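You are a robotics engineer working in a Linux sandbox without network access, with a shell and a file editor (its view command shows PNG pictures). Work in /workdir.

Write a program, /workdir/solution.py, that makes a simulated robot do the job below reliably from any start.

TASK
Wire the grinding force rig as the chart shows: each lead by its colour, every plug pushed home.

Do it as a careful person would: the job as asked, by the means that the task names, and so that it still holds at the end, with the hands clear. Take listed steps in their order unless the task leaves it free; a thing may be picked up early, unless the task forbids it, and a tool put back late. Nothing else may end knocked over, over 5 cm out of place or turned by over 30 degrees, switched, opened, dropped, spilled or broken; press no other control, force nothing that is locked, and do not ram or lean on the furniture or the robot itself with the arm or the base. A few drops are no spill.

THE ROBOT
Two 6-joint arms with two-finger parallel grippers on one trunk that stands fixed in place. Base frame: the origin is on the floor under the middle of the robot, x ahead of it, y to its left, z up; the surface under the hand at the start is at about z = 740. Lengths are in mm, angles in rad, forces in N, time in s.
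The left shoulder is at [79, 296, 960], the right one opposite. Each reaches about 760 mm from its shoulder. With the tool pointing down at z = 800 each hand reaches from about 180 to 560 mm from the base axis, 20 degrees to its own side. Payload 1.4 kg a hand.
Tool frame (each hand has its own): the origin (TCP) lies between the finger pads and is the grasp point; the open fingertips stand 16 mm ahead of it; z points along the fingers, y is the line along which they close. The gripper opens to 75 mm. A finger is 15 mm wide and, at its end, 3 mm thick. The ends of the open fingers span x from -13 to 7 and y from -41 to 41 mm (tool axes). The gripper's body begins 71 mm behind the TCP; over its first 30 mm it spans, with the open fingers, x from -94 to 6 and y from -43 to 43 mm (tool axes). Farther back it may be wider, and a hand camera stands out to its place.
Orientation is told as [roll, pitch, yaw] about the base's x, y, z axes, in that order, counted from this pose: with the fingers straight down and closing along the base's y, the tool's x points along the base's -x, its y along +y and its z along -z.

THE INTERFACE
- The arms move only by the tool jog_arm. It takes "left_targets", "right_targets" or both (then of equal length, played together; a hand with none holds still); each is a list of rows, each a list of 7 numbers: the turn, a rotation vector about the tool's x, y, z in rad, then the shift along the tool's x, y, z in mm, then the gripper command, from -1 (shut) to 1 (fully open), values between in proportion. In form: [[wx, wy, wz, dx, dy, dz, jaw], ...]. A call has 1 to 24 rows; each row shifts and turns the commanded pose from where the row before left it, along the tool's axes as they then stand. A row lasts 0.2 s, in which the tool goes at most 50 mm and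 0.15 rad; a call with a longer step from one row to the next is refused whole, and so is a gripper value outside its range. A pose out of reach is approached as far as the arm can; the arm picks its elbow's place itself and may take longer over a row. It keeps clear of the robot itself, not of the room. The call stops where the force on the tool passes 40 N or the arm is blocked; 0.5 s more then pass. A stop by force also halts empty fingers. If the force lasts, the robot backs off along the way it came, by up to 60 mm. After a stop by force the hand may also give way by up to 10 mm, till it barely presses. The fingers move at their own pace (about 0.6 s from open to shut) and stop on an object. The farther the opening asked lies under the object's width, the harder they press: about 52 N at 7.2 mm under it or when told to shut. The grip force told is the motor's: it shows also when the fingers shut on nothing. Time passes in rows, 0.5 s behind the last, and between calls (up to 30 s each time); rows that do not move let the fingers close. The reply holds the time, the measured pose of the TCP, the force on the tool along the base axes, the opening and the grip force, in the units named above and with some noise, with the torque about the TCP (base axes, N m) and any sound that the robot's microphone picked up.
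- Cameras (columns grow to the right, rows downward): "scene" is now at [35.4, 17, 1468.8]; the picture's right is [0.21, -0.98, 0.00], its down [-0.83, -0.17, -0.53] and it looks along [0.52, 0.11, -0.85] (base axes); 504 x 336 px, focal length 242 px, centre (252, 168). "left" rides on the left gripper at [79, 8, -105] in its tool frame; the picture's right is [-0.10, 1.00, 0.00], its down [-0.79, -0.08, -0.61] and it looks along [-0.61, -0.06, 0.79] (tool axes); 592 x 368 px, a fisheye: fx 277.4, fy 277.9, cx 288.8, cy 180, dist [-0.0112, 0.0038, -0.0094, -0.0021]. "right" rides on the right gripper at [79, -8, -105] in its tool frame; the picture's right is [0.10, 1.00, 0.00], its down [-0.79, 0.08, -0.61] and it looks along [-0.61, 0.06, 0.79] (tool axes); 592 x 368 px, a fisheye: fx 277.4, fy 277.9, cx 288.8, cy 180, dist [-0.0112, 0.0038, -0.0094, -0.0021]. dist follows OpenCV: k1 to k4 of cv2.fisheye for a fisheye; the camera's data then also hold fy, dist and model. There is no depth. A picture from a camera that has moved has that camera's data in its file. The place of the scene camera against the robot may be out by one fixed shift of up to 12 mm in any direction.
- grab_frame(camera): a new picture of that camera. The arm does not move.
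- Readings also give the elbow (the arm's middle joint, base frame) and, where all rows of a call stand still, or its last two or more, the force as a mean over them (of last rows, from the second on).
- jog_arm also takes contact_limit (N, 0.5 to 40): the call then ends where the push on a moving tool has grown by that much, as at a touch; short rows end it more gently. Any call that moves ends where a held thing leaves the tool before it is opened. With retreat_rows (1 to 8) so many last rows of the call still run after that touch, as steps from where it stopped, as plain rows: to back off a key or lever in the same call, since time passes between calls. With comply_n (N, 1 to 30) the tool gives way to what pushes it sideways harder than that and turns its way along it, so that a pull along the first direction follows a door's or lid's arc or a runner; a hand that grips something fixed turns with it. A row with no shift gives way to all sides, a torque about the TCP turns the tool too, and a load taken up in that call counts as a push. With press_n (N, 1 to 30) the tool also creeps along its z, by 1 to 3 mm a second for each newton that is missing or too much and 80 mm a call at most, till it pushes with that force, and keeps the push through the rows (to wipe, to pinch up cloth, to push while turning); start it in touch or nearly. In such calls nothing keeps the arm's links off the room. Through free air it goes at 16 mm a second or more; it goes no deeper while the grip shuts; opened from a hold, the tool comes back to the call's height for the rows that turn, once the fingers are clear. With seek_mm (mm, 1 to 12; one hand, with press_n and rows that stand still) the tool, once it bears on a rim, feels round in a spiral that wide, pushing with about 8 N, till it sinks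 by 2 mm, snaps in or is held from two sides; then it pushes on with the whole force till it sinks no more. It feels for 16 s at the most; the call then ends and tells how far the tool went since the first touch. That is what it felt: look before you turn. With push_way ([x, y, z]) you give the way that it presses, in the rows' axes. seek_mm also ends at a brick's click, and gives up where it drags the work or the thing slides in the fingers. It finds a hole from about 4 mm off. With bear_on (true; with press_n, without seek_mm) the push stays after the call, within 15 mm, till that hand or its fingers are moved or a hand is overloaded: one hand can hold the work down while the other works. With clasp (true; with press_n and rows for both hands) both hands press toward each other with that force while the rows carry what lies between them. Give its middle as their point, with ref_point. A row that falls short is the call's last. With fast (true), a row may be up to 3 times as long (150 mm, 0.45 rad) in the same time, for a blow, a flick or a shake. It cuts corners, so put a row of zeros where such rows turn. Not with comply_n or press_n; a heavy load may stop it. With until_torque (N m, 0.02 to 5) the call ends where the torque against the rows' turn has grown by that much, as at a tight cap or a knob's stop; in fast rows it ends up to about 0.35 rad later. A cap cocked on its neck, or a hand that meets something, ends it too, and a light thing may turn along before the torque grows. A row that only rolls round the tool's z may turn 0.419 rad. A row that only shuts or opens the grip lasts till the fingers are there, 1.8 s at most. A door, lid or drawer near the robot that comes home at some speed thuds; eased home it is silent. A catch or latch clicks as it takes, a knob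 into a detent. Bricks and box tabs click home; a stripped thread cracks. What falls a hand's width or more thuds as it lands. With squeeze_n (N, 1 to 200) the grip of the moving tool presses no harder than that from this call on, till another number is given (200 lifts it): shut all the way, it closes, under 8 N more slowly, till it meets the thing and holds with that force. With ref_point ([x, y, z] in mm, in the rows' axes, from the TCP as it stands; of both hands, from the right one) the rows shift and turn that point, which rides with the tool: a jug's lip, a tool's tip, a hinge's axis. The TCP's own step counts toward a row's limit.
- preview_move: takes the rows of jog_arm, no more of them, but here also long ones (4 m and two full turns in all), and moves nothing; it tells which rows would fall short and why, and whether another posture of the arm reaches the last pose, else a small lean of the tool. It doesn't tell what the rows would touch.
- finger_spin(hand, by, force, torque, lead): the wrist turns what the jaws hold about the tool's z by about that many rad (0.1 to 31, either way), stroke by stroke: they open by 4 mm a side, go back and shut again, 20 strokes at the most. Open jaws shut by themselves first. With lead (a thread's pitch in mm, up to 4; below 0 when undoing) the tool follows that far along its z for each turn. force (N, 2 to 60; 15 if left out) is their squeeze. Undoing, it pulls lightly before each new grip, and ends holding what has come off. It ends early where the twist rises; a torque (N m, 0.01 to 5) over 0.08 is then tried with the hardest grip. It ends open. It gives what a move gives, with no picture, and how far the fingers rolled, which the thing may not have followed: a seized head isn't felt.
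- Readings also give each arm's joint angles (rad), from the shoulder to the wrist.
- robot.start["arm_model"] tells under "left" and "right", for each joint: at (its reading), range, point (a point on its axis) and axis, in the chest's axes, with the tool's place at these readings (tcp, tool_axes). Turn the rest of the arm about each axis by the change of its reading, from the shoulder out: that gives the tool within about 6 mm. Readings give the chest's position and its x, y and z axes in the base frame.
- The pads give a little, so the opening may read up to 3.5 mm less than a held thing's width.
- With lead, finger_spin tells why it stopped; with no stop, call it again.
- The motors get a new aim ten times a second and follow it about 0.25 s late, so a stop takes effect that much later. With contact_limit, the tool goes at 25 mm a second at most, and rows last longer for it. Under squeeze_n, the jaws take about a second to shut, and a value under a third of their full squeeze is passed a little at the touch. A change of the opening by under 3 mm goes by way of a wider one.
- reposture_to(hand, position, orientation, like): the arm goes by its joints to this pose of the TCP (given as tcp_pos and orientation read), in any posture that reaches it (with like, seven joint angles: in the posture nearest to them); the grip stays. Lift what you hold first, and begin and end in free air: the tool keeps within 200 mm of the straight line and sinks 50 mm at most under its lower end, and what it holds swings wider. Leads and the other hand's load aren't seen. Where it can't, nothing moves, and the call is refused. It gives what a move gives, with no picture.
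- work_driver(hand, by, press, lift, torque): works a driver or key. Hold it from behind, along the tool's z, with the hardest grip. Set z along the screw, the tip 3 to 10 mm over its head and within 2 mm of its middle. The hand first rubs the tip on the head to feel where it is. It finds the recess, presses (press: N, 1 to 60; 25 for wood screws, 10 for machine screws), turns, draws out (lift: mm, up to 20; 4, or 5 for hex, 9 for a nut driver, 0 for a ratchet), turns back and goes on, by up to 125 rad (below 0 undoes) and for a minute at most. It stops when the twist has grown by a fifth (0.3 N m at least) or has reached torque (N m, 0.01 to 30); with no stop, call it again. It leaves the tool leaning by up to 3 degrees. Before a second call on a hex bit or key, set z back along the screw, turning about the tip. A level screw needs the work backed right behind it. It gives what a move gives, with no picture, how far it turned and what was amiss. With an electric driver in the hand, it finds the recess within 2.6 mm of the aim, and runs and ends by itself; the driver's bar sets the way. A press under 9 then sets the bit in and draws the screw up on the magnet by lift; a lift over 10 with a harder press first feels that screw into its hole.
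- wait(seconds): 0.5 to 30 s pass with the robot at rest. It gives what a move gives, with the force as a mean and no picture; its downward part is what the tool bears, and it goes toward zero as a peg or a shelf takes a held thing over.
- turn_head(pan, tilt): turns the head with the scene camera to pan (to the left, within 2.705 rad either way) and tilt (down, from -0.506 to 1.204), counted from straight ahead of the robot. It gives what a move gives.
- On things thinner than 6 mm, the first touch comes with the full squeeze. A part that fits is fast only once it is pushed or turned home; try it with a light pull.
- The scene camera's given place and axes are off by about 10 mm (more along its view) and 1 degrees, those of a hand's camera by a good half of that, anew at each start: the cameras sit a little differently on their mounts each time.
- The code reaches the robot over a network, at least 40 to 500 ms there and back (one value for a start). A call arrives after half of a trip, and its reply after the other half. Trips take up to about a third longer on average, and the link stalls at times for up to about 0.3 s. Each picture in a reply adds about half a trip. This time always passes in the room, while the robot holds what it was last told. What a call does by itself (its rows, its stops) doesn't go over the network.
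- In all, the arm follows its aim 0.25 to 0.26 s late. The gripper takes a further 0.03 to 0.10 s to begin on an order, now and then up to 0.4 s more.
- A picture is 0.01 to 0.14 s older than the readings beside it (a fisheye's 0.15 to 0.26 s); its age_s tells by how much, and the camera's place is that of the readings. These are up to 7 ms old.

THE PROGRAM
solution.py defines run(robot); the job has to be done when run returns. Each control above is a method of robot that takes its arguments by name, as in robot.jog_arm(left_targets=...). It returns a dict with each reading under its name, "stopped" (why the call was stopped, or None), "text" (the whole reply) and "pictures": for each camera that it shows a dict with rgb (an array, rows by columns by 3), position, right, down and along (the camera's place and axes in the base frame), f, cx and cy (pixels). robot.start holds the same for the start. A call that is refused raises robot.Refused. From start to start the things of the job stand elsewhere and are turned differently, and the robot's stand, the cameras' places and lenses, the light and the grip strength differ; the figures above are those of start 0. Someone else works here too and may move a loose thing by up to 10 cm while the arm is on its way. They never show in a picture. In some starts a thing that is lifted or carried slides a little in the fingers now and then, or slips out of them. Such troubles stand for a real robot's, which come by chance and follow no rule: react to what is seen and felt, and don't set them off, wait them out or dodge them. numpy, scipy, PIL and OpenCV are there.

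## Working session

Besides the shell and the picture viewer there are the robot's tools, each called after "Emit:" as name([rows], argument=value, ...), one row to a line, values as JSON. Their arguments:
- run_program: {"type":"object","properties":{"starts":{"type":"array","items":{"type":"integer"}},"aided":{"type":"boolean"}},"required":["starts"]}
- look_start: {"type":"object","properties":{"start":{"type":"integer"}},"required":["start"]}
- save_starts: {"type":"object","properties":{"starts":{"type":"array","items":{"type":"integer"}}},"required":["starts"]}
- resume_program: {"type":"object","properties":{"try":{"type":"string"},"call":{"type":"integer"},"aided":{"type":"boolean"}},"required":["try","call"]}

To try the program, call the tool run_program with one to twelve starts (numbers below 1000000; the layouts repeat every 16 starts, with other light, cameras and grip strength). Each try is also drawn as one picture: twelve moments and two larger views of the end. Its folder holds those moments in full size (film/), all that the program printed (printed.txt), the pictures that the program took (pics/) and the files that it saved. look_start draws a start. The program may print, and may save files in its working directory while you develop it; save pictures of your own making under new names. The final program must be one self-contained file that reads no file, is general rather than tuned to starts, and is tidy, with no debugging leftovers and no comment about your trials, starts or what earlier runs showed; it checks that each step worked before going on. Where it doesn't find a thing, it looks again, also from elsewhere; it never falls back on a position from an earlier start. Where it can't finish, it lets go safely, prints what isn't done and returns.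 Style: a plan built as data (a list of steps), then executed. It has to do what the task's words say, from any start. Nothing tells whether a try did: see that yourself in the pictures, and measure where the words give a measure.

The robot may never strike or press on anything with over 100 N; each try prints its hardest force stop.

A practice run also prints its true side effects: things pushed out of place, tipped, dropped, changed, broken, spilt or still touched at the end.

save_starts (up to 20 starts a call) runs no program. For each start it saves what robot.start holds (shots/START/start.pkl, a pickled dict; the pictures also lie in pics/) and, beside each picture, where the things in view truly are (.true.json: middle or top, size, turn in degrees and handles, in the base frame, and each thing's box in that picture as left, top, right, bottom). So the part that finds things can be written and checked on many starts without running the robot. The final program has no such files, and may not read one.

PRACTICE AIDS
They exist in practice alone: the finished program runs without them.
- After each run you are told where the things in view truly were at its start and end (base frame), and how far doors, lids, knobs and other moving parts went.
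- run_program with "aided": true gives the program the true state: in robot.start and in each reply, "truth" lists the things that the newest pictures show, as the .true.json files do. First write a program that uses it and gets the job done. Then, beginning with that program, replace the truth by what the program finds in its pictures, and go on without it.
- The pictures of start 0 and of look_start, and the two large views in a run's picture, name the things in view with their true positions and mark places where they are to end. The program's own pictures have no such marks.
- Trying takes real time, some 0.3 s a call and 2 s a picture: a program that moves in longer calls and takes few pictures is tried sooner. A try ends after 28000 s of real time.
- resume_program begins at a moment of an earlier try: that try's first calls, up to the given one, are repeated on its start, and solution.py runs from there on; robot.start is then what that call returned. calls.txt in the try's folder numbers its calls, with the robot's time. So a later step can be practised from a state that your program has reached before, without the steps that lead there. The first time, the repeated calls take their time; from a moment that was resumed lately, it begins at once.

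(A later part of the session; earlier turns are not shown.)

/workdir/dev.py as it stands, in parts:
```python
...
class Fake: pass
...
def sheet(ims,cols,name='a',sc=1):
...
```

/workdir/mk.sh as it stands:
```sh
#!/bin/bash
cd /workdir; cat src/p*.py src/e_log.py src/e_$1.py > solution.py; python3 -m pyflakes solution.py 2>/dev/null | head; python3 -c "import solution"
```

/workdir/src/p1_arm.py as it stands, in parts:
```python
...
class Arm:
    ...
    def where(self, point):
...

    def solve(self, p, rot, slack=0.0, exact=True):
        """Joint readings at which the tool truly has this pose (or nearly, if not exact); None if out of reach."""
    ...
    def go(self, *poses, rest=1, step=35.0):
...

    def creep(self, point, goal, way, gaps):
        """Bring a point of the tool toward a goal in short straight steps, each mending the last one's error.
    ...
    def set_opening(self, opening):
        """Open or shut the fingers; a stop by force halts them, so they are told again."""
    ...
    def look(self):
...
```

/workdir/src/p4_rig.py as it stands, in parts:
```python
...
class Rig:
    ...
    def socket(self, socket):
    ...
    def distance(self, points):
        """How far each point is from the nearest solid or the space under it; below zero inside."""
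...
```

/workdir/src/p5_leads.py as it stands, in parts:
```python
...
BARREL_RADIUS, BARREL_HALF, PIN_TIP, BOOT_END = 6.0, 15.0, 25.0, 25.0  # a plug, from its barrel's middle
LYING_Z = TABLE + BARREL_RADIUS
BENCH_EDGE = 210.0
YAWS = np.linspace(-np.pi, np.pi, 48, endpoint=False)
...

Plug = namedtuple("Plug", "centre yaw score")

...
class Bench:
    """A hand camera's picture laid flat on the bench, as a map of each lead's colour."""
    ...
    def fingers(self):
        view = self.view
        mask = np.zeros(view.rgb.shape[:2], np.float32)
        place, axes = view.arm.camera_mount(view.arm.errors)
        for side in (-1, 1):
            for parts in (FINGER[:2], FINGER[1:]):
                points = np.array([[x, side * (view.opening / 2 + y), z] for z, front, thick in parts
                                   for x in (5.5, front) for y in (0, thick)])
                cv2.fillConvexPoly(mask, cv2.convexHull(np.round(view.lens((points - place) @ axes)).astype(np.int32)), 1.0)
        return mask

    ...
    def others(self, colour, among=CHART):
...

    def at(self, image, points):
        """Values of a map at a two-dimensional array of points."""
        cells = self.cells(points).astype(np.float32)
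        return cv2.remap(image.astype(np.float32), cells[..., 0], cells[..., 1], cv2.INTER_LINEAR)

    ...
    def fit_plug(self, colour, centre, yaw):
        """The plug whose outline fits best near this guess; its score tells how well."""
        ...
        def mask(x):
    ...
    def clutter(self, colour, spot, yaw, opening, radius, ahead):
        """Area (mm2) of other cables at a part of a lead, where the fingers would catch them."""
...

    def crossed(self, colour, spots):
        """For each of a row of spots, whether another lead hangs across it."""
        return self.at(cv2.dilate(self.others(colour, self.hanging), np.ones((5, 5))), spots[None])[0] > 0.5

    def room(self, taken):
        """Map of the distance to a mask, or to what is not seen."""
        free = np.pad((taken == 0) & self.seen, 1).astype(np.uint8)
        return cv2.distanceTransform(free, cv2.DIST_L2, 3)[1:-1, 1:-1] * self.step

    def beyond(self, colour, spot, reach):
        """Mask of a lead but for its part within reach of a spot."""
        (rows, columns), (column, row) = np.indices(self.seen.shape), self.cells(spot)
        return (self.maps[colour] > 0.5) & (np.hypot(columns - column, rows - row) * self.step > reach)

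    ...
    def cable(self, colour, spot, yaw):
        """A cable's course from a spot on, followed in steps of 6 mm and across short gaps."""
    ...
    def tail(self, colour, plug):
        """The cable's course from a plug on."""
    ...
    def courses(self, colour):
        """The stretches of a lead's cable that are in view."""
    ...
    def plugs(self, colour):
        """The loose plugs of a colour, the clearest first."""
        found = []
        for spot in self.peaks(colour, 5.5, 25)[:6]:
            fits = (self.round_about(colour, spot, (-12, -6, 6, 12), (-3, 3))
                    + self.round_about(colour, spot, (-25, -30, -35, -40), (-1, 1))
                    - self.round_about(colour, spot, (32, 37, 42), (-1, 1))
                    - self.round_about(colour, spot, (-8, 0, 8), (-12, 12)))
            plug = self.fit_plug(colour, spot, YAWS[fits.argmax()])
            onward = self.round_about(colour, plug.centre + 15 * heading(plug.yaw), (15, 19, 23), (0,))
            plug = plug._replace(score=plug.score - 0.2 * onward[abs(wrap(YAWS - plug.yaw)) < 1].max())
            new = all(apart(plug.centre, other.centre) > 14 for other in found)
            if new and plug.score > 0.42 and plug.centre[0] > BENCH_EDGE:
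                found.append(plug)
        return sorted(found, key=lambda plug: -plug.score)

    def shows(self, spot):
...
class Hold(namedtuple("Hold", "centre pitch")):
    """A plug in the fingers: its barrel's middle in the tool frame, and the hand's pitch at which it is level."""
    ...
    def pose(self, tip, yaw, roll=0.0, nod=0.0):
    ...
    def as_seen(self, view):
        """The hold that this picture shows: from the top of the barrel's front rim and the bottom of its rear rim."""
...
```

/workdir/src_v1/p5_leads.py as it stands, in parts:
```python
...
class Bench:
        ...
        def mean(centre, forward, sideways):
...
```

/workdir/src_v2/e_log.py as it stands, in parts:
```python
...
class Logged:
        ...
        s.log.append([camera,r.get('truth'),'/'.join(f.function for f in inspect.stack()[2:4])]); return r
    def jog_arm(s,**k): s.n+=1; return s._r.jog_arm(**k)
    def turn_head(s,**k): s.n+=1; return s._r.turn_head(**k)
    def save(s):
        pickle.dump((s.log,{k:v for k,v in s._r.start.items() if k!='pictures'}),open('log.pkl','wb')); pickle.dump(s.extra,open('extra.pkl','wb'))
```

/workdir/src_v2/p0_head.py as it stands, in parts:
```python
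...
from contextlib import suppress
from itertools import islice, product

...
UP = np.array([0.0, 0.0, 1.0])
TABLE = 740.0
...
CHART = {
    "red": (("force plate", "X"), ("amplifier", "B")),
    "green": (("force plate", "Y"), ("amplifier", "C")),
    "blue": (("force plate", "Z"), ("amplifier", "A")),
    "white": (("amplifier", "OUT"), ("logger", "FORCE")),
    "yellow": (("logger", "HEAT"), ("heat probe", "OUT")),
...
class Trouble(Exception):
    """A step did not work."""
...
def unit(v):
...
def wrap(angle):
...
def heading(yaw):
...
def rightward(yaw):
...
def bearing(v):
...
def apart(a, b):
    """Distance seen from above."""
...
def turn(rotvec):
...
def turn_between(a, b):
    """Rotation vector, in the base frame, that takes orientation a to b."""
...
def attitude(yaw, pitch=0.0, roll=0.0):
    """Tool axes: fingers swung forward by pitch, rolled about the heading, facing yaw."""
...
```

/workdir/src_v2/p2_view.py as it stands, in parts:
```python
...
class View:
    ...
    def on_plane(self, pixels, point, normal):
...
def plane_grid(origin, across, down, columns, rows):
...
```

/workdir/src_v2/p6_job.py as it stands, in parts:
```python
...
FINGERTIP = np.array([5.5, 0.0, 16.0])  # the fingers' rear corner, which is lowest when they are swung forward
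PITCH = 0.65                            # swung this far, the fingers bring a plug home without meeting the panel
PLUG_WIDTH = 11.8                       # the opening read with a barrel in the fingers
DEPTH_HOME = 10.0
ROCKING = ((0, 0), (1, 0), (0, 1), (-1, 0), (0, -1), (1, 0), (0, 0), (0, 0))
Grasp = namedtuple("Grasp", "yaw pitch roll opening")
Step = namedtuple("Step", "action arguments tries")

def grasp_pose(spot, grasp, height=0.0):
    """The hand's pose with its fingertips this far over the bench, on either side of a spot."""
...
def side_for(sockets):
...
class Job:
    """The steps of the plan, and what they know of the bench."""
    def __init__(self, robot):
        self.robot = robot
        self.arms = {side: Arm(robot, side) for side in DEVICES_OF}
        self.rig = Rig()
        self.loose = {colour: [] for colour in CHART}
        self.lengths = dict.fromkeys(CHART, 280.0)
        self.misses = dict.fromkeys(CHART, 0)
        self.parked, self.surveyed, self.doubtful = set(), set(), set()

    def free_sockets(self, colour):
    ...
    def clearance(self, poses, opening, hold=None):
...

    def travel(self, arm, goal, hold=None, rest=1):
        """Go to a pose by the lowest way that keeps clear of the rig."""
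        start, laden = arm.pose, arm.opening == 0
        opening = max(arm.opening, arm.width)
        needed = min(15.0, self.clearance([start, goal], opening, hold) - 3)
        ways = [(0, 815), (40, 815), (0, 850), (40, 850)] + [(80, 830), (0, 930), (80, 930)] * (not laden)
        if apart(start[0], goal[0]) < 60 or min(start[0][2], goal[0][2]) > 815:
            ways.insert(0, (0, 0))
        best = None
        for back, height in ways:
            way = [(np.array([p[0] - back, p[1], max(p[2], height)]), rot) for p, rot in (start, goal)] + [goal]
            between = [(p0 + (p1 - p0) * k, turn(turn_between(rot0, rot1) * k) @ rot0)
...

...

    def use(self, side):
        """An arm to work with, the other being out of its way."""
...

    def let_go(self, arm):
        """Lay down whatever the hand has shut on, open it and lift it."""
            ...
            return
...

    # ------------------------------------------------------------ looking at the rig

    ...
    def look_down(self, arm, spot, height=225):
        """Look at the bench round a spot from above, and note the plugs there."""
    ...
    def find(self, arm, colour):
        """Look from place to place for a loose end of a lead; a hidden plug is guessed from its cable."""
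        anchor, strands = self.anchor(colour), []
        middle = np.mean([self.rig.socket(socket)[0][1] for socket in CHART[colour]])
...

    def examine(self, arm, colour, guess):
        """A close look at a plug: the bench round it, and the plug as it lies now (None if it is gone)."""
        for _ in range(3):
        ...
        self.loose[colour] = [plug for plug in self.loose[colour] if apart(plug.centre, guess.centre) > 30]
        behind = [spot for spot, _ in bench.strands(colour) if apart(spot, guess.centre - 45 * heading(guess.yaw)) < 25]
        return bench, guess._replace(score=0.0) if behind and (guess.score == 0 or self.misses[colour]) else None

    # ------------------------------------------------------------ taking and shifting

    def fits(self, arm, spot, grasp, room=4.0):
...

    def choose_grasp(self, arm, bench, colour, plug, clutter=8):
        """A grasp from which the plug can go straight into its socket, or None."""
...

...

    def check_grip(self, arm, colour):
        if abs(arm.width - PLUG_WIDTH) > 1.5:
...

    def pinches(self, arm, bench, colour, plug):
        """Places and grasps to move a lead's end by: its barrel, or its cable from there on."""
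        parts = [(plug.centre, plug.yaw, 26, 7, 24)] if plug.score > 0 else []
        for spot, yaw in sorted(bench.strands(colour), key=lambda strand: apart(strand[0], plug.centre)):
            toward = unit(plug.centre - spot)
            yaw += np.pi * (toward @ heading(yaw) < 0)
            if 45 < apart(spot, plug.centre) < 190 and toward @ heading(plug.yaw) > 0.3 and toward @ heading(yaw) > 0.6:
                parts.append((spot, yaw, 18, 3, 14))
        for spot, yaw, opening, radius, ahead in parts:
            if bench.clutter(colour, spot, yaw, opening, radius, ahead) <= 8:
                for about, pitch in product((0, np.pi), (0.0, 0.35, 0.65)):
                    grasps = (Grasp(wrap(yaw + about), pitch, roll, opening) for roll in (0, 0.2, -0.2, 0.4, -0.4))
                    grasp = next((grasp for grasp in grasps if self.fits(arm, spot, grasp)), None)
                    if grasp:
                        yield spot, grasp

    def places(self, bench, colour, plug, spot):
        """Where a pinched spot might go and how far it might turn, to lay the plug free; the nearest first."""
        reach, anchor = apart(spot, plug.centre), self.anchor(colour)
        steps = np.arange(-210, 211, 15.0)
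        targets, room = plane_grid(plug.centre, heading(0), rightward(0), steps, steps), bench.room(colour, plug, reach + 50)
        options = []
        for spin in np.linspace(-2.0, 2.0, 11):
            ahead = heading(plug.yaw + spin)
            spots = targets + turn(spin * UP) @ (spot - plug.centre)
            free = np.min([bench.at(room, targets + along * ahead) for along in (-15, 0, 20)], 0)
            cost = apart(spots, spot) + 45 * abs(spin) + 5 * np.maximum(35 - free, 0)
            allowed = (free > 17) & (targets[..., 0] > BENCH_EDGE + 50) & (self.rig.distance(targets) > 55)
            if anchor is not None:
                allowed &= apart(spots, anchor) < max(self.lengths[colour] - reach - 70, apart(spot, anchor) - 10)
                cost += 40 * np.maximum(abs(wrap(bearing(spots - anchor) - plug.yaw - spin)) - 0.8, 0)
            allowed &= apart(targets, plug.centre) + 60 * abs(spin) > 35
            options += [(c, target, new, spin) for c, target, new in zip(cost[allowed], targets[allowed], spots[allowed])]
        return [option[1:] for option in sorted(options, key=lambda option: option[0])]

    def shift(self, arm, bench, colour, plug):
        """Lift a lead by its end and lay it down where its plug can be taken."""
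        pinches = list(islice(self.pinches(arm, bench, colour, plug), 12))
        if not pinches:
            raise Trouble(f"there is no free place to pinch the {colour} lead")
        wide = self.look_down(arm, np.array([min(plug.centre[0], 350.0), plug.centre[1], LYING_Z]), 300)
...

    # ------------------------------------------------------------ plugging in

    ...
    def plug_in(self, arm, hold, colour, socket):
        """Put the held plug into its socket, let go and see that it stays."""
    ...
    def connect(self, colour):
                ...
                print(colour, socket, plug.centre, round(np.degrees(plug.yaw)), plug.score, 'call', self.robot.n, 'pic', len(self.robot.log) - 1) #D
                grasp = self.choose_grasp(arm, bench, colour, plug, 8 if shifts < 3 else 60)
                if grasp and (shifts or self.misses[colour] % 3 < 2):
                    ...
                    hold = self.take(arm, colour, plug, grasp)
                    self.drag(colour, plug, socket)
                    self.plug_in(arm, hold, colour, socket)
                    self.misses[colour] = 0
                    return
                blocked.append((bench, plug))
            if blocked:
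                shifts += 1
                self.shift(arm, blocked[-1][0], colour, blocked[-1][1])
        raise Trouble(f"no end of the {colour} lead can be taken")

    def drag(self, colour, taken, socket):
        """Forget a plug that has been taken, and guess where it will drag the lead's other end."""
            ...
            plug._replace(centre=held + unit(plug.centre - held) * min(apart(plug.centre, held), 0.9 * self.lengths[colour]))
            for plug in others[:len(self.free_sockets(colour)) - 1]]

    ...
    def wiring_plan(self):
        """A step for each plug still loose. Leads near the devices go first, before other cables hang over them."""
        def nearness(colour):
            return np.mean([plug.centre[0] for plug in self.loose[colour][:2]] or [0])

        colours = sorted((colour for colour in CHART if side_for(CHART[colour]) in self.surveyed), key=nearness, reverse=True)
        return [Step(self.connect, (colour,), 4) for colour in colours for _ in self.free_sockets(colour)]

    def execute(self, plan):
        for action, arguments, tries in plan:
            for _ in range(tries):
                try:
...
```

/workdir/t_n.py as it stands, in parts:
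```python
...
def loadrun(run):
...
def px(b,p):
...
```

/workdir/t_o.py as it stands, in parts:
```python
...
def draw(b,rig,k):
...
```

```bash
cd /workdir && cat > ed.py <<'E'
def sub(f,a,b):
    s=open(f).read(); assert s.count(a)==1,(f,a[:60],s.count(a)); open(f,'w').write(s.replace(a,b))
def between(f,a,b,new):
    s=open(f).read(); i=s.index(a); j=s.index(b,i); open(f,'w').write(s[:i]+new+s[j:])
E
python - <<'E'
from ed import *
f='src/p5_leads.py'
sub(f,'Plug = namedtuple("Plug", "centre yaw score")','Plug = namedtuple("Plug", "centre yaw score covered", defaults=[False])')
between(f,'    def crossed(self','    def beyond(self','''    def room(self, taken):
        """Map of the distance to a mask."""
        return cv2.distanceTransform((taken == 0).astype(np.uint8), cv2.DIST_L2, 3) * self.step

    def headroom(self, colour, spots):
        """For each of a row of spots, how far aside of it the nearest other lead hangs."""
        return self.at(self.room(self.others(colour, self.hanging)), spots[None], 1000)[0]

''')
sub(f,'''    def at(self, image, points):
        """Values of a map at a two-dimensional array of points."""
        cells = self.cells(points).astype(np.float32)
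        return cv2.remap(image.astype(np.float32), cells[..., 0], cells[..., 1], cv2.INTER_LINEAR)''','''    def at(self, image, points, outside=0):
        """Values of a map at a two-dimensional array of points."""
        columns, rows = np.moveaxis(self.cells(points).astype(np.float32), -1, 0)
        return cv2.remap(np.asarray(image, np.float32), columns, rows, cv2.INTER_LINEAR, borderValue=outside)''')
sub(f,'''            plug = plug._replace(score=plug.score - 0.2 * onward[abs(wrap(YAWS - plug.yaw)) < 1].max())
''','''            top = plane_grid(plug.centre, rightward(plug.yaw), heading(plug.yaw), np.arange(-4, 5), np.arange(-20, 12))
            plug = plug._replace(score=plug.score - 0.2 * onward[abs(wrap(YAWS - plug.yaw)) < 1].max(),
                                 covered=self.at(self.others(colour), top).mean() > 0.06)
''')

f='src/p6_job.py'
sub(f,'Step = namedtuple','Pinch = namedtuple("Pinch", "cost spot yaw reach grasp")\nStep = namedtuple')
sub(f,'''        self.parked, self.surveyed''','''        self.gripped = []
        self.parked, self.surveyed''')
between(f,'    def travel(self','    def use(self','''    def travel(self, arm, goal, hold=None, rest=1, low=False):
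        """Go to a pose by the lowest way that keeps clear of the rig; over the cables, unless told to stay low."""
        start, laden = arm.pose, arm.opening == 0
        opening = max(arm.opening, arm.width)
        needed = min(15.0, self.clearance([start, goal], opening, hold) - 3)
        ways = [(0, 815), (40, 815), (0, 850), (40, 850)] + [(80, 830), (0, 930), (80, 930)] * (not laden)
        if low or apart(start[0], goal[0]) < 60 or min(start[0][2], goal[0][2]) > 815:
            ways.insert(0, (0, 0))
        best = None
        for back, height in ways:
            way = [(np.array([p[0] - back, p[1], max(p[2], height)]), rot) for p, rot in (start, goal)] + [goal]
            between = [(p0 + (p1 - p0) * k, turn(turn_between(rot0, rot1) * k) @ rot0)
                       for (p0, rot0), (p1, rot1) in zip([start] + way, way) for k in np.linspace(0.1, 1, 10)]
            room = self.clearance(between, opening, hold)
            better = best is None or room > best[0]
            if better and all(arm.solve(*pose, exact=False) is not None for pose in between[9::5]):
                best = room, way
                if room >= needed:
                    break
        if best is None or best[0] < min(needed, 3):
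            raise Trouble(f"no clear way for the {arm.side} arm")
        way = [pose for pose, last in zip(best[1], [start] + best[1])
               if pose is goal or np.linalg.norm(pose[0] - last[0]) + 99 * np.linalg.norm(pose[1] - last[1]) > 4]
        arm.go(*way, rest=rest, step=15 if low else 25 if laden else 40)

    def park(self, side):
        arm = self.arms[side]
        if side not in self.parked:
            self.travel(arm, (np.array([200.0, arm.sign * 560, 1000]), attitude(arm.sign * 0.9, 0.3)), rest=0)
            self.parked.add(side)

''')
between(f,'    def let_go(self','    # ------------------------------------------------------------ looking at the rig','''    def put_down(self, arm, spot, grasp, height=45, low=False):
        self.travel(arm, grasp_pose(spot, grasp, height), rest=0, low=low)
        arm.go(grasp_pose(spot, grasp, 3), step=12)
        arm.set_opening(grasp.opening + 4)
        arm.go(grasp_pose(spot, grasp, 50), rest=0, step=15)

    def let_go(self, arm):
        """If the hand is shut, put what it holds back where it lay, and open it."""
        try:
            if arm.opening == 0 and arm.width > EMPTY_WIDTH:
                self.put_down(arm, *self.gripped[-1])
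        finally:
            if arm.opening == 0:
                arm.set_opening(26.0)

''')
sub(f,'DEPTH_HOME = 10.0','EMPTY_WIDTH = 0.7                       # and the most that is read with nothing in them\nDEPTH_HOME = 10.0')
between(f,'        anchor, strands = self.anchor(colour), []','    def examine','''        middle, courses = np.mean([self.rig.socket(socket)[0] for socket in CHART[colour]], 0), []
        for x, aside in ((380, 0), (380, -200), (380, 200), (470, -120), (470, 120), (280, 0), (380, -400), (380, 400)):
            bench = self.look_down(arm, np.array([x, np.clip(middle[1] + aside, -560, 560), LYING_Z]), 250)
            if self.loose[colour]:
                return
            courses += bench.courses(colour)
        if not courses:
            raise Trouble(f"the {colour} lead is not found")
        course, anchor = max(courses, key=len), self.anchor(colour)
        course = max((course, course[::-1]), key=lambda way: apart(way[-1], middle if anchor is None else anchor))
        yaw = bearing(course[-1] - course[-4])
        self.loose[colour] = [Plug(course[-1] + BOOT_END * heading(yaw), yaw, 0.0)]

''')
between(f,'        behind = [spot for spot, _ in bench.strands','    # ------------------------------------------------------------ taking and shifting','''        onward = bench.cable(colour, guess.centre - BOOT_END * heading(guess.yaw), guess.yaw)
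        return bench, guess._replace(score=0.0) if len(bench.tail(colour, guess)) > 8 > len(onward) - 2 else None

''')
sub(f,'''"""A close look at a plug: the bench round it, and the plug as it lies now (None if it is gone)."""''','''"""A close look at a plug: the bench round it, and the plug as it lies now.

        That is None if it is gone, and has a score of 0 if the cable ends there but no plug shows.
        """''')
between(f,'    def choose_grasp(self','    def check_grip','''    def choose_grasp(self, arm, bench, colour, plug, patient):
        """A grasp from which the plug can go straight into its socket, or None."""
        print('   clutter', [bench.clutter(colour, plug.centre, plug.yaw, o, 7, 24) for o in (26, 23, 20)], bench.headroom(colour, bench.tail(colour, plug)[:7]).min(), plug.covered) #D
        if plug.score == 0 or patient and bench.headroom(colour, bench.tail(colour, plug)[:7]).min() < 3:
            return None
        for opening in (26, 23, 20):
            if bench.clutter(colour, plug.centre, plug.yaw, opening, 7, 24) <= (8 if patient else 60):
                for room, roll in product((9, 5), (0, 0.12, -0.12, 0.22, -0.22)):
                    if self.fits(arm, plug.centre, Grasp(plug.yaw, PITCH, roll, opening), room):
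                        return Grasp(plug.yaw, PITCH, roll, opening)
        return None

    def close_on(self, arm, spot, grasp, width):
        """Set the fingertips down on the bench on either side of a spot and shut them on a thing this wide.

        A rolled hand stands on one finger, so it is set down again when they are nearly shut.
        """
        down = attitude(grasp.yaw, 0, grasp.roll) @ UP
        self.gripped.append((spot, grasp))
        arm.go(grasp_pose(spot, grasp, 27), rest=0)
        for opening, gaps in [(grasp.opening, (20, 15, 9, 4, 0))] + [(width + 5, (0,))] * (grasp.roll != 0):
            if opening != arm.opening:
                arm.set_opening(opening)
            p, rot = grasp_pose(spot, grasp._replace(opening=opening))
            goal = p + rot @ FINGERTIP
            if arm.creep(FINGERTIP, goal, down, gaps)[0] > 9:
                arm.go(grasp_pose(spot, grasp, 38), rest=0)
                raise Trouble("the fingers do not get down to the bench")
            for gap in (-2.5, -5, -7):
                if arm.creep(FINGERTIP, goal, down, (gap,))[0] > 1.2:
                    break
            print('   down', arm.where(FINGERTIP) - goal, gap, arm.reply[arm.side + '_force'], arm.command[0] - arm.reading[0]) #D
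        arm.set_opening(0.0)

    def take(self, arm, colour, plug, grasp):
        """Pick a plug up by its barrel and return how it sits in the fingers."""
        arm.opening = grasp.opening
        self.travel(arm, grasp_pose(plug.centre, grasp, 38))
        near = Bench(arm.look(), self.rig, plug.centre, 90.0, 0.7).fit_plug(colour, plug.centre, plug.yaw)
        shift, turned = near.centre - plug.centre, wrap(near.yaw - plug.yaw)
        along, aside = shift @ heading(plug.yaw), shift @ rightward(plug.yaw)
        print('   near', round(along, 1), round(aside, 1), round(np.degrees(turned), 1), near.score) #D
        if near.score < 0.35 or abs(along) > 16 or abs(aside) > 8 or abs(turned) > 0.2:
            # The hand's own shadow can hide a plug, so a second look from above is believed.
            if self.misses[colour] == 1:
                raise Trouble(f"the {colour} plug is not seen where it was")
            along = aside = turned = 0.0
        spot = plug.centre + 0.15 * along * heading(plug.yaw) + aside * rightward(plug.yaw)
        grasp = grasp._replace(yaw=plug.yaw + turned / 2)
        self.close_on(arm, spot, grasp, PLUG_WIDTH)
        p, rot = arm.pose
        level = unit(rot.T @ heading(grasp.yaw) * [1, 0, 1])
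        centre = spot + ((p + rot @ FINGERTIP)[2] + 0.5 - TABLE) * UP * (grasp.roll == 0)
        hold = Hold(rot.T @ (centre - p) * [1, 0, 1], np.arctan2(level[2], -level[0]))
        self.check_grip(arm, colour)
        arm.go(grasp_pose(spot, grasp, 40), step=10)
        self.check_grip(arm, colour)
        self.robot.extra.append(('hold', len(self.robot.log), colour, tuple(hold), arm.width)) #D
        return hold.as_seen(arm.look())

''')
between(f,'    def pinches(self','    # ------------------------------------------------------------ plugging in','''    def pinches(self, arm, bench, colour, plug):
        """The ways to pinch a lead's end, by its barrel or its cable; best near the plug but past hanging leads."""
        course = bench.tail(colour, plug)[:int(min(self.lengths[colour] - 130, 190) / 6)]
        crossed = bench.headroom(colour, course) < 3
        parts = [(0, plug.centre, plug.yaw, (26, 22), 7, 24)] if plug.score > 0 else []
        parts += [(k, course[k], bearing(course[k - 2] - course[k + 2]), (28, 22, 16), 3, 14)
                  for k in range(4, len(course) - 2, 2)]
        for k, spot, yaw, openings, *size in parts:
            reach = BOOT_END + 6 * k if k else 0.0
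            cost, opening = min((3 * bench.clutter(colour, spot, yaw, opening, *size) + 2 * (openings[0] - opening),
                                 opening) for opening in openings)
            cost += reach / 4 + 60 * crossed[k:].any() + 30 * sum(apart(spot, old) < 15 for old, _ in self.gripped[-4:])
            for about in (0, np.pi):
                for room, roll, pitch in product((10, 5), (0, 0.15, -0.15, 0.3, -0.3, 0.45, -0.45), (0.0, 0.35, 0.65)):
                    grasp = Grasp(wrap(yaw + about), pitch, roll, opening)
                    if abs(grasp.yaw) < 2.9 and self.fits(arm, spot, grasp, room):
                        yield Pinch(cost + 70 * abs(roll) + 6 * (10 - room) + 20 * pitch, spot, yaw, reach, grasp)
                        break

    def places(self, bench, colour, plug, pinch):
        """Where the plug might be laid free, with the pinch's new spot and its turn; the best first."""
        anchor, steps = self.anchor(colour), np.arange(-210, 211, 15.0)
        targets = plane_grid(plug.centre, heading(0), rightward(0), steps, steps)
        room = bench.room(bench.others(colour) | ~bench.seen)
        own_room = bench.room(bench.beyond(colour, plug.centre, pinch.reach + 60))
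        options = []
        for spin in np.linspace(-2.0, 2.0, 11):
            yaw = pinch.yaw + spin
            spots = targets - pinch.reach * heading(yaw)
            free, own = (np.min([bench.at(image, targets + along * heading(yaw)) for along in lengths], 0)
                         for image, lengths in ((room, np.linspace(-max(pinch.reach, 45), 20, 8)), (own_room, (-15, 20))))
            cost = (apart(spots, pinch.spot) + 45 * abs(spin) + 3 * np.maximum(25 - own, 0)
                    + 5 * np.maximum(35 - free, 0) + 20 * np.maximum(17 - free, 0))
            if pinch.reach:
                cost += 120 * abs(wrap(bearing(plug.centre - targets) - yaw))
            allowed = ((np.minimum(targets[..., 0] - 25, spots[..., 0]) > BENCH_EDGE + 25)
                       & (self.rig.distance(targets) > 55) & (apart(targets, plug.centre) + 60 * abs(spin) > 40))
            if anchor is not None:
                allowed &= apart(spots, anchor) < max(self.lengths[colour] - pinch.reach - 70, apart(pinch.spot, anchor))
                cost += 40 * np.maximum(abs(wrap(bearing(spots - anchor) - yaw)) - 0.8, 0) * (pinch.reach == 0)
            options += [(c, target, new, spin) for c, target, new in zip(cost[allowed], targets[allowed], spots[allowed])]
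        return sorted(options, key=lambda option: option[0])

    def plan_shift(self, arm, bench, wide, colour, plug):
        """The cheapest pinch and place after which the plug can be taken."""
        bench = max((bench, wide), key=lambda view: min(len(view.tail(colour, plug)), 24))
        ways = []
        for pinch in sorted(self.pinches(arm, bench, colour, plug), key=lambda pinch: pinch.cost)[:10]:
            for cost, target, new, spin in self.places(wide, colour, plug, pinch)[:400]:
                yaw, laid = wrap(pinch.yaw + spin), pinch.grasp._replace(yaw=pinch.grasp.yaw + spin)
                if ways and pinch.cost + cost / 4 > ways[-1][0]:
                    break
                if (abs(yaw) < 2.1 and self.fits(arm, new, laid, 10)
                        and self.fits(arm, target, Grasp(yaw, PITCH, 0, 26), 20)
                        and self.fits(arm, target, Grasp(yaw + 0.3 * np.sign(yaw), PITCH, 0, 26))):
                    ways.append((pinch.cost + cost / 4, pinch, new, laid, Plug(target, yaw, 0.5)))
                    break
        if not ways:
            raise Trouble(f"there is no way to lay the {colour} plug free")
        print('   SHIFT', colour, ways[-1], 'call', self.robot.n) #D
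        return ways[-1][1:]

    def shift(self, arm, bench, colour, plug):
        """Draw a lead's end out to where its plug can be taken."""
        wide = self.look_down(arm, np.array([min(plug.centre[0], 370.0), plug.centre[1], LYING_Z]), 300)
        pinch, new, laid, expected = self.plan_shift(arm, bench, wide, colour, plug)
        arm.opening = pinch.grasp.opening
        self.travel(arm, grasp_pose(pinch.spot, pinch.grasp, 45), rest=0)
        self.close_on(arm, pinch.spot, pinch.grasp, 5 if pinch.reach else PLUG_WIDTH)
        print('   width', arm.width) #D
        if arm.width < EMPTY_WIDTH:
            raise Trouble(f"the fingers missed the {colour} lead")
        height = 18 if wide.headroom(colour, np.linspace(pinch.spot, new, 30)).min() > 20 else 55
        arm.go(grasp_pose(pinch.spot, pinch.grasp, height), rest=0, step=12)
        arm.look() #D
        self.loose[colour] = [expected] + [other for other in self.loose[colour] if apart(other.centre, plug.centre) > 30]
        self.put_down(arm, new, laid, height, low=True)

''')
sub(f,"grasp = self.choose_grasp(arm, bench, colour, plug, 8 if shifts < 3 else 60)","grasp = self.choose_grasp(arm, bench, colour, plug, patient=shifts < 3)")
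sub(f,'''                    self.drag(colour, plug, socket)
                    self.plug_in(arm, hold, colour, socket)
''','''                    self.plug_in(arm, hold, colour, socket)
                    self.drag(colour, plug, socket)
''')
sub(f,'''                shifts += 1
                self.shift(arm, blocked[-1][0], colour, blocked[-1][1])''','''                bench, plug = blocked[(shifts + self.misses[colour]) % len(blocked)]
                shifts += 1
                self.shift(arm, bench, colour, plug)''')
sub(f,"for plug in others[:len(self.free_sockets(colour)) - 1]]","for plug in others[:len(self.free_sockets(colour))]]")
between(f,'        """A step for each plug still loose.','        return [Step(self.connect','''        """A step for each plug still loose.

        Leads near the devices go first, before other cables hang over them; those with a covered plug go last.
        """
        def rank(colour):
            plugs = self.loose[colour][:2]
            return any(plug.covered for plug in plugs), -np.mean([plug.centre[0] for plug in plugs] or [0])

        colours = sorted((colour for colour in CHART if side_for(CHART[colour]) in self.surveyed), key=rank)
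''')
sub('src/p0_head.py','from itertools import islice, product','from itertools import product')
sub('src/e_log.py',"    def jog_arm(s,**k): s.n+=1; return s._r.jog_arm(**k)","    def jog_arm(s,**k):\n        s.n+=1\n        if s.n>850: raise RuntimeError('dev budget')\n        return s._r.jog_arm(**k)")
E
cat > t_sh.py <<'E'
from t_o import *
def job_for(run):
    arms,V,at=loadrun(run); j=Job.__new__(Job); j.robot=Fake(); j.robot.n=0; j.arms=arms; j.gripped=[]; j.lengths={'red':410,'green':410,'blue':410,'white':290,'yellow':290}
    return j,V,at
if __name__=='__main__':
    ims=[]
    for run,cases in (('027_start0',[(49,49,'yellow'),(94,95,'yellow'),(107,107,'yellow'),(137,138,'yellow'),(52,52,'white')]),('027_start1',[(31,32,'white')]),('027_start4',[(25,26,'red'),(116,117,'green'),(181,182,'blue'),(325,326,'blue'),(24,24,'red'),(141,142,'yellow')])):
        j,V,at=job_for(run)
        for k,w,c in cases:
            j.rig=at(k); 
            if run=='027_start0' and k>120: j.rig.plugged.pop(('amplifier','OUT'))
            mk=lambda k:Bench(V[k],j.rig,V[k].on_plane(np.array([289.,90]),LYING_Z*UP,UP),260,1.2)
            b,wide=mk(k),mk(w); mid=V[k].on_plane(np.array([289.,130]),LYING_Z*UP,UP); ps=b.plugs(c)
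            if not ps: print('none',k); continue
            p=min(ps,key=lambda p:apart(p.centre,mid)); arm=V[k].arm; t=time.time()
            print(k,c,p,j.choose_grasp(arm,b,c,p,True))
            im=draw(wide,j.rig,k)
            try:
                pinch,new,laid,exp=j.plan_shift(arm,b,wide,c,p)
                cv2.arrowedLine(im,px(wide,pinch.spot),px(wide,new),(0,255,255),1); cv2.arrowedLine(im,px(wide,new-.1),px(wide,exp.centre+25*heading(exp.yaw)),(255,128,0),2)
            except Trouble as e: print(e)
            print('   time',time.time()-t); ims.append(im[40:400])
    sheet(ims,4,sc=1.1)
E
python t_sh.py 2>&1 | sed 's/np.float64//g; s/np.float32//g' | cut -c1-420
```

```text
/workdir/src/p5_leads.py:128: RuntimeWarning: overflow encountered in multiply
  return cv2.distanceTransform((taken == 0).astype(np.uint8), cv2.DIST_L2, 3) * self.step
   clutter [np.int64(122), np.int64(119), np.int64(109)] 193.63849 True
49 yellow Plug(centre=array([445.28, -21.61, 746.  ]), yaw=(1.0714937058696385), score=(0.6325851), covered=np.True_) None
   SHIFT yellow ((354.96346817557105), Pinch(cost=(211.25), spot=array([ 416.29, -113.11,  746.  ]), yaw=(1.2763070988768184), reach=97.0, grasp=Grasp(yaw=(1.2763070988768188), pitch=0.35, roll=0, opening=16)), array([ 425.5 , -148.07,  746.  ]), Grasp(yaw=(1.6763070988768192), pitch=0.35, roll=0, opening=16), Plug(centre=array([415.28, -51.61, 746.  ]), yaw=(1.6763070988768192), score=0.5, covered=False)) call 0
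   time 1.501979112625122
   clutter [np.int64(300), np.int64(277), np.int64(253)] 0.0 True
94 yellow Plug(centre=array([445.11, -23.91, 746.  ]), yaw=(1.0833066741494184), score=(0.76347935), covered=np.True_) None
   SHIFT yellow ((56.12700305634679), Pinch(cost=(31.25), spot=array([ 414.29, -114.52,  746.  ]), yaw=(1.2763070988768184), reach=97.0, grasp=Grasp(yaw=(1.2763070988768188), pitch=0.35, roll=0, opening=28)), array([ 386.96, -206.73,  746.  ]), Grasp(yaw=(1.2763070988768188), pitch=0.35, roll=0, opening=28), Plug(centre=array([ 415.11, -113.91,  746.  ]), yaw=(1.2763070988768188), score=0.5, covered=False)) call 0
   time 2.303229570388794
   clutter [np.int64(181), np.int64(148), np.int64(118)] 0.0 False
107 yellow Plug(centre=array([377.59, -28.66, 746.  ]), yaw=(1.3742145361036737), score=(0.76627326), covered=np.False_) None
   SHIFT yellow ((66.66842538031008), Pinch(cost=(24.25), spot=array([ 377.41, -124.36,  746.  ]), yaw=(1.6036268020941402), reach=97.0, grasp=Grasp(yaw=(-1.5379658514956525), pitch=0.0, roll=0, opening=28)), array([ 395.78, -230.61,  746.  ]), Grasp(yaw=(-1.5379658514956525), pitch=0.0, roll=0, opening=28), Plug(centre=array([ 392.59, -133.66,  746.  ]), yaw=(1.6036268020941407), score=0.5, covered=False)) call 0
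   time 1.199355125427246
   clutter [np.int64(504), np.int64(465), np.int64(422)] 0.071625 True
137 yellow Plug(centre=array([ 433.9 , -104.72,  746.  ]), yaw=(0.22664894091506405), score=(0.46003774), covered=np.True_) None
   SHIFT yellow ((42.80921270142968), Pinch(cost=(15.25), spot=array([ 382.68, -133.89,  746.  ]), yaw=(0.9162978572970224), reach=61.0, grasp=Grasp(yaw=(0.9162978572970228), pitch=0.0, roll=0, opening=28)), array([ 351.76, -213.12,  746.  ]), Grasp(yaw=(0.9162978572970228), pitch=0.0, roll=0, opening=28), Plug(centre=array([ 388.9 , -164.72,  746.  ]), yaw=(0.9162978572970228), score=0.5, covered=False)) call 0
   time 1.9230976104736328
   clutter [np.int64(249), np.int64(227), np.int64(208)] 35.52525 False
52 white Plug(centre=array([ 450.2 , -216.12,  746.  ]), yaw=(-1.4370663825996857), score=(0.69265544), covered=np.False_) None
   SHIFT white ((182.99500015804742), Pinch(cost=(79.25), spot=array([ 442.96, -167.7 ,  746.  ]), yaw=(-1.341686779114674), reach=49.0, grasp=Grasp(yaw=(-1.341686779114674), pitch=0.35, roll=0, opening=28)), array([ 426.44, -366.1 ,  746.  ]), Grasp(yaw=(0.658313220885326), pitch=0.35, roll=0, opening=28), Plug(centre=array([ 465.2 , -336.12,  746.  ]), yaw=(0.6583132208853257), score=0.5, covered=False)) call 0
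   time 4.9894700050354
   clutter [np.int64(32), np.int64(21), np.int64(11)] inf False
31 white Plug(centre=array([450.73, 117.22, 746.  ]), yaw=(0.8875670424938198), score=(0.7581558), covered=np.False_) None
   SHIFT white ((88.85682042104976), Pinch(cost=(36.25), spot=array([423.4 ,  63.81, 746.  ]), yaw=(1.3089969389957459), reach=61.0, grasp=Grasp(yaw=(1.3089969389957457), pitch=0.0, roll=-0.3, opening=28)), array([374.94, -16.71, 746.  ]), Grasp(yaw=(1.3089969389957457), pitch=0.0, roll=-0.3, opening=28), Plug(centre=array([390.73,  42.22, 746.  ]), yaw=(1.3089969389957457), score=0.5, covered=False)) call 0
   time 2.0255579948425293
   clutter [np.int64(0), np.int64(0), np.int64(0)] inf False
25 red Plug(centre=array([479.66, 133.41, 746.  ]), yaw=(-1.7758520423824398), score=(0.7384468), covered=np.False_) None
   SHIFT red ((35.07847595214844), Pinch(cost=(21.0), spot=array([479.66, 133.41, 746.  ]), yaw=(-1.7758520423824398), reach=0.0, grasp=Grasp(yaw=(-1.7758520423824398), pitch=0.0, roll=0.3, opening=26)), array([449.66, 133.41, 746.  ]), Grasp(yaw=(-1.3758520423824394), pitch=0.0, roll=0.3, opening=26), Plug(centre=array([449.66, 133.41, 746.  ]), yaw=(-1.3758520423824394), score=0.5, covered=False)) call 0
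   time 0.8964903354644775
   clutter [np.int64(299), np.int64(242), np.int64(176)] nan False
116 green Plug(centre=array([412.79, 436.78, 746.  ]), yaw=(1.2212508290105903), score=(0.72235537), covered=np.False_) None
   SHIFT green ((35.60120448318992), Pinch(cost=(15.25), spot=array([394.94, 378.62, 746.  ]), yaw=(1.4072067927763945), reach=61.0, grasp=Grasp(yaw=(-1.7343858608133988), pitch=0.0, roll=0, opening=28)), array([387.86, 301.6 , 746.  ]), Grasp(yaw=(-1.7343858608133988), pitch=0.0, roll=0, opening=28), Plug(centre=array([397.79, 361.78, 746.  ]), yaw=(1.4072067927763943), score=0.5, covered=False)) call 0
   time 0.9435992240905762
   clutter [np.int64(172), np.int64(172), np.int64(172)] 2.2747834 True
181 blue Plug(centre=array([436.11, 224.13, 746.  ]), yaw=(0.4588375796921804), score=(0.7734404), covered=np.True_) None
   SHIFT blue ((112.62275578161075), Pinch(cost=(36.25), spot=array([340.24, 129.99, 746.  ]), yaw=(1.439896632895323), reach=145.0, grasp=Grasp(yaw=(-1.7016960206944702), pitch=0.0, roll=0, opening=28)), array([302.7 , 159.09, 746.  ]), Grasp(yaw=(-2.10169602069447), pitch=0.0, roll=0, opening=28), Plug(centre=array([376.11, 284.13, 746.  ]), yaw=(1.0398966328953234), score=0.5, covered=False)) call 0
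   time 2.55143404006958
   clutter [np.int64(427), np.int64(376), np.int64(334)] 5.3607454 True
325 blue Plug(centre=array([444.17, 211.76, 746.  ]), yaw=(0.7352397607890211), score=(0.77762127), covered=np.True_) None
   SHIFT blue ((105.59169611983117), Pinch(cost=(36.25), spot=array([355.47, 102.51, 746.  ]), yaw=(1.2435470920459593), reach=145.0, grasp=Grasp(yaw=(-1.8980455615438334), pitch=0.0, roll=0, opening=28)), array([307.56, 134.45, 746.  ]), Grasp(yaw=(-1.8980455615438334), pitch=0.0, roll=0, opening=28), Plug(centre=array([354.17, 271.76, 746.  ]), yaw=(1.2435470920459597), score=0.5, covered=False)) call 0
   time 1.9595890045166016
   clutter [np.int64(0), np.int64(0), np.int64(0)] nan False
24 red Plug(centre=array([562.61, 531.99, 746.  ]), yaw=(1.372010252008959), score=(0.7403471), covered=np.False_) None
   SHIFT red ((124.73075969705954), Pinch(cost=(43.75), spot=array([552.23, 484.14, 746.  ]), yaw=(1.4072067927763945), reach=49.0, grasp=Grasp(yaw=(1.4072067927763943), pitch=0.0, roll=-0.45, opening=28)), array([507.36, 519.03, 746.  ]), Grasp(yaw=(0.6072067927763944), pitch=0.0, roll=-0.45, opening=28), Plug(centre=array([547.61, 546.99, 746.  ]), yaw=(0.6072067927763944), score=0.5, covered=False)) call 0
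   time 2.5668156147003174
   clutter [np.int64(0), np.int64(0), np.int64(0)] inf False
141 yellow Plug(centre=array([ 462.45, -123.11,  746.  ]), yaw=(0.4123718459784387), score=(0.5130784), covered=np.False_) None
   SHIFT yellow ((42.103246086663546), Pinch(cost=(19.25), spot=array([ 417.37, -142.31,  746.  ]), yaw=(0.32724923474893725), reach=49.0, grasp=Grasp(yaw=(0.3272492347489373), pitch=0.35, roll=0, opening=28)), array([ 380.85, -185.69,  746.  ]), Grasp(yaw=(0.7272492347489377), pitch=0.35, roll=0, opening=28), Plug(centre=array([ 417.45, -153.11,  746.  ]), yaw=(0.7272492347489377), score=0.5, covered=False)) call 0
   time 2.4462075233459473
```

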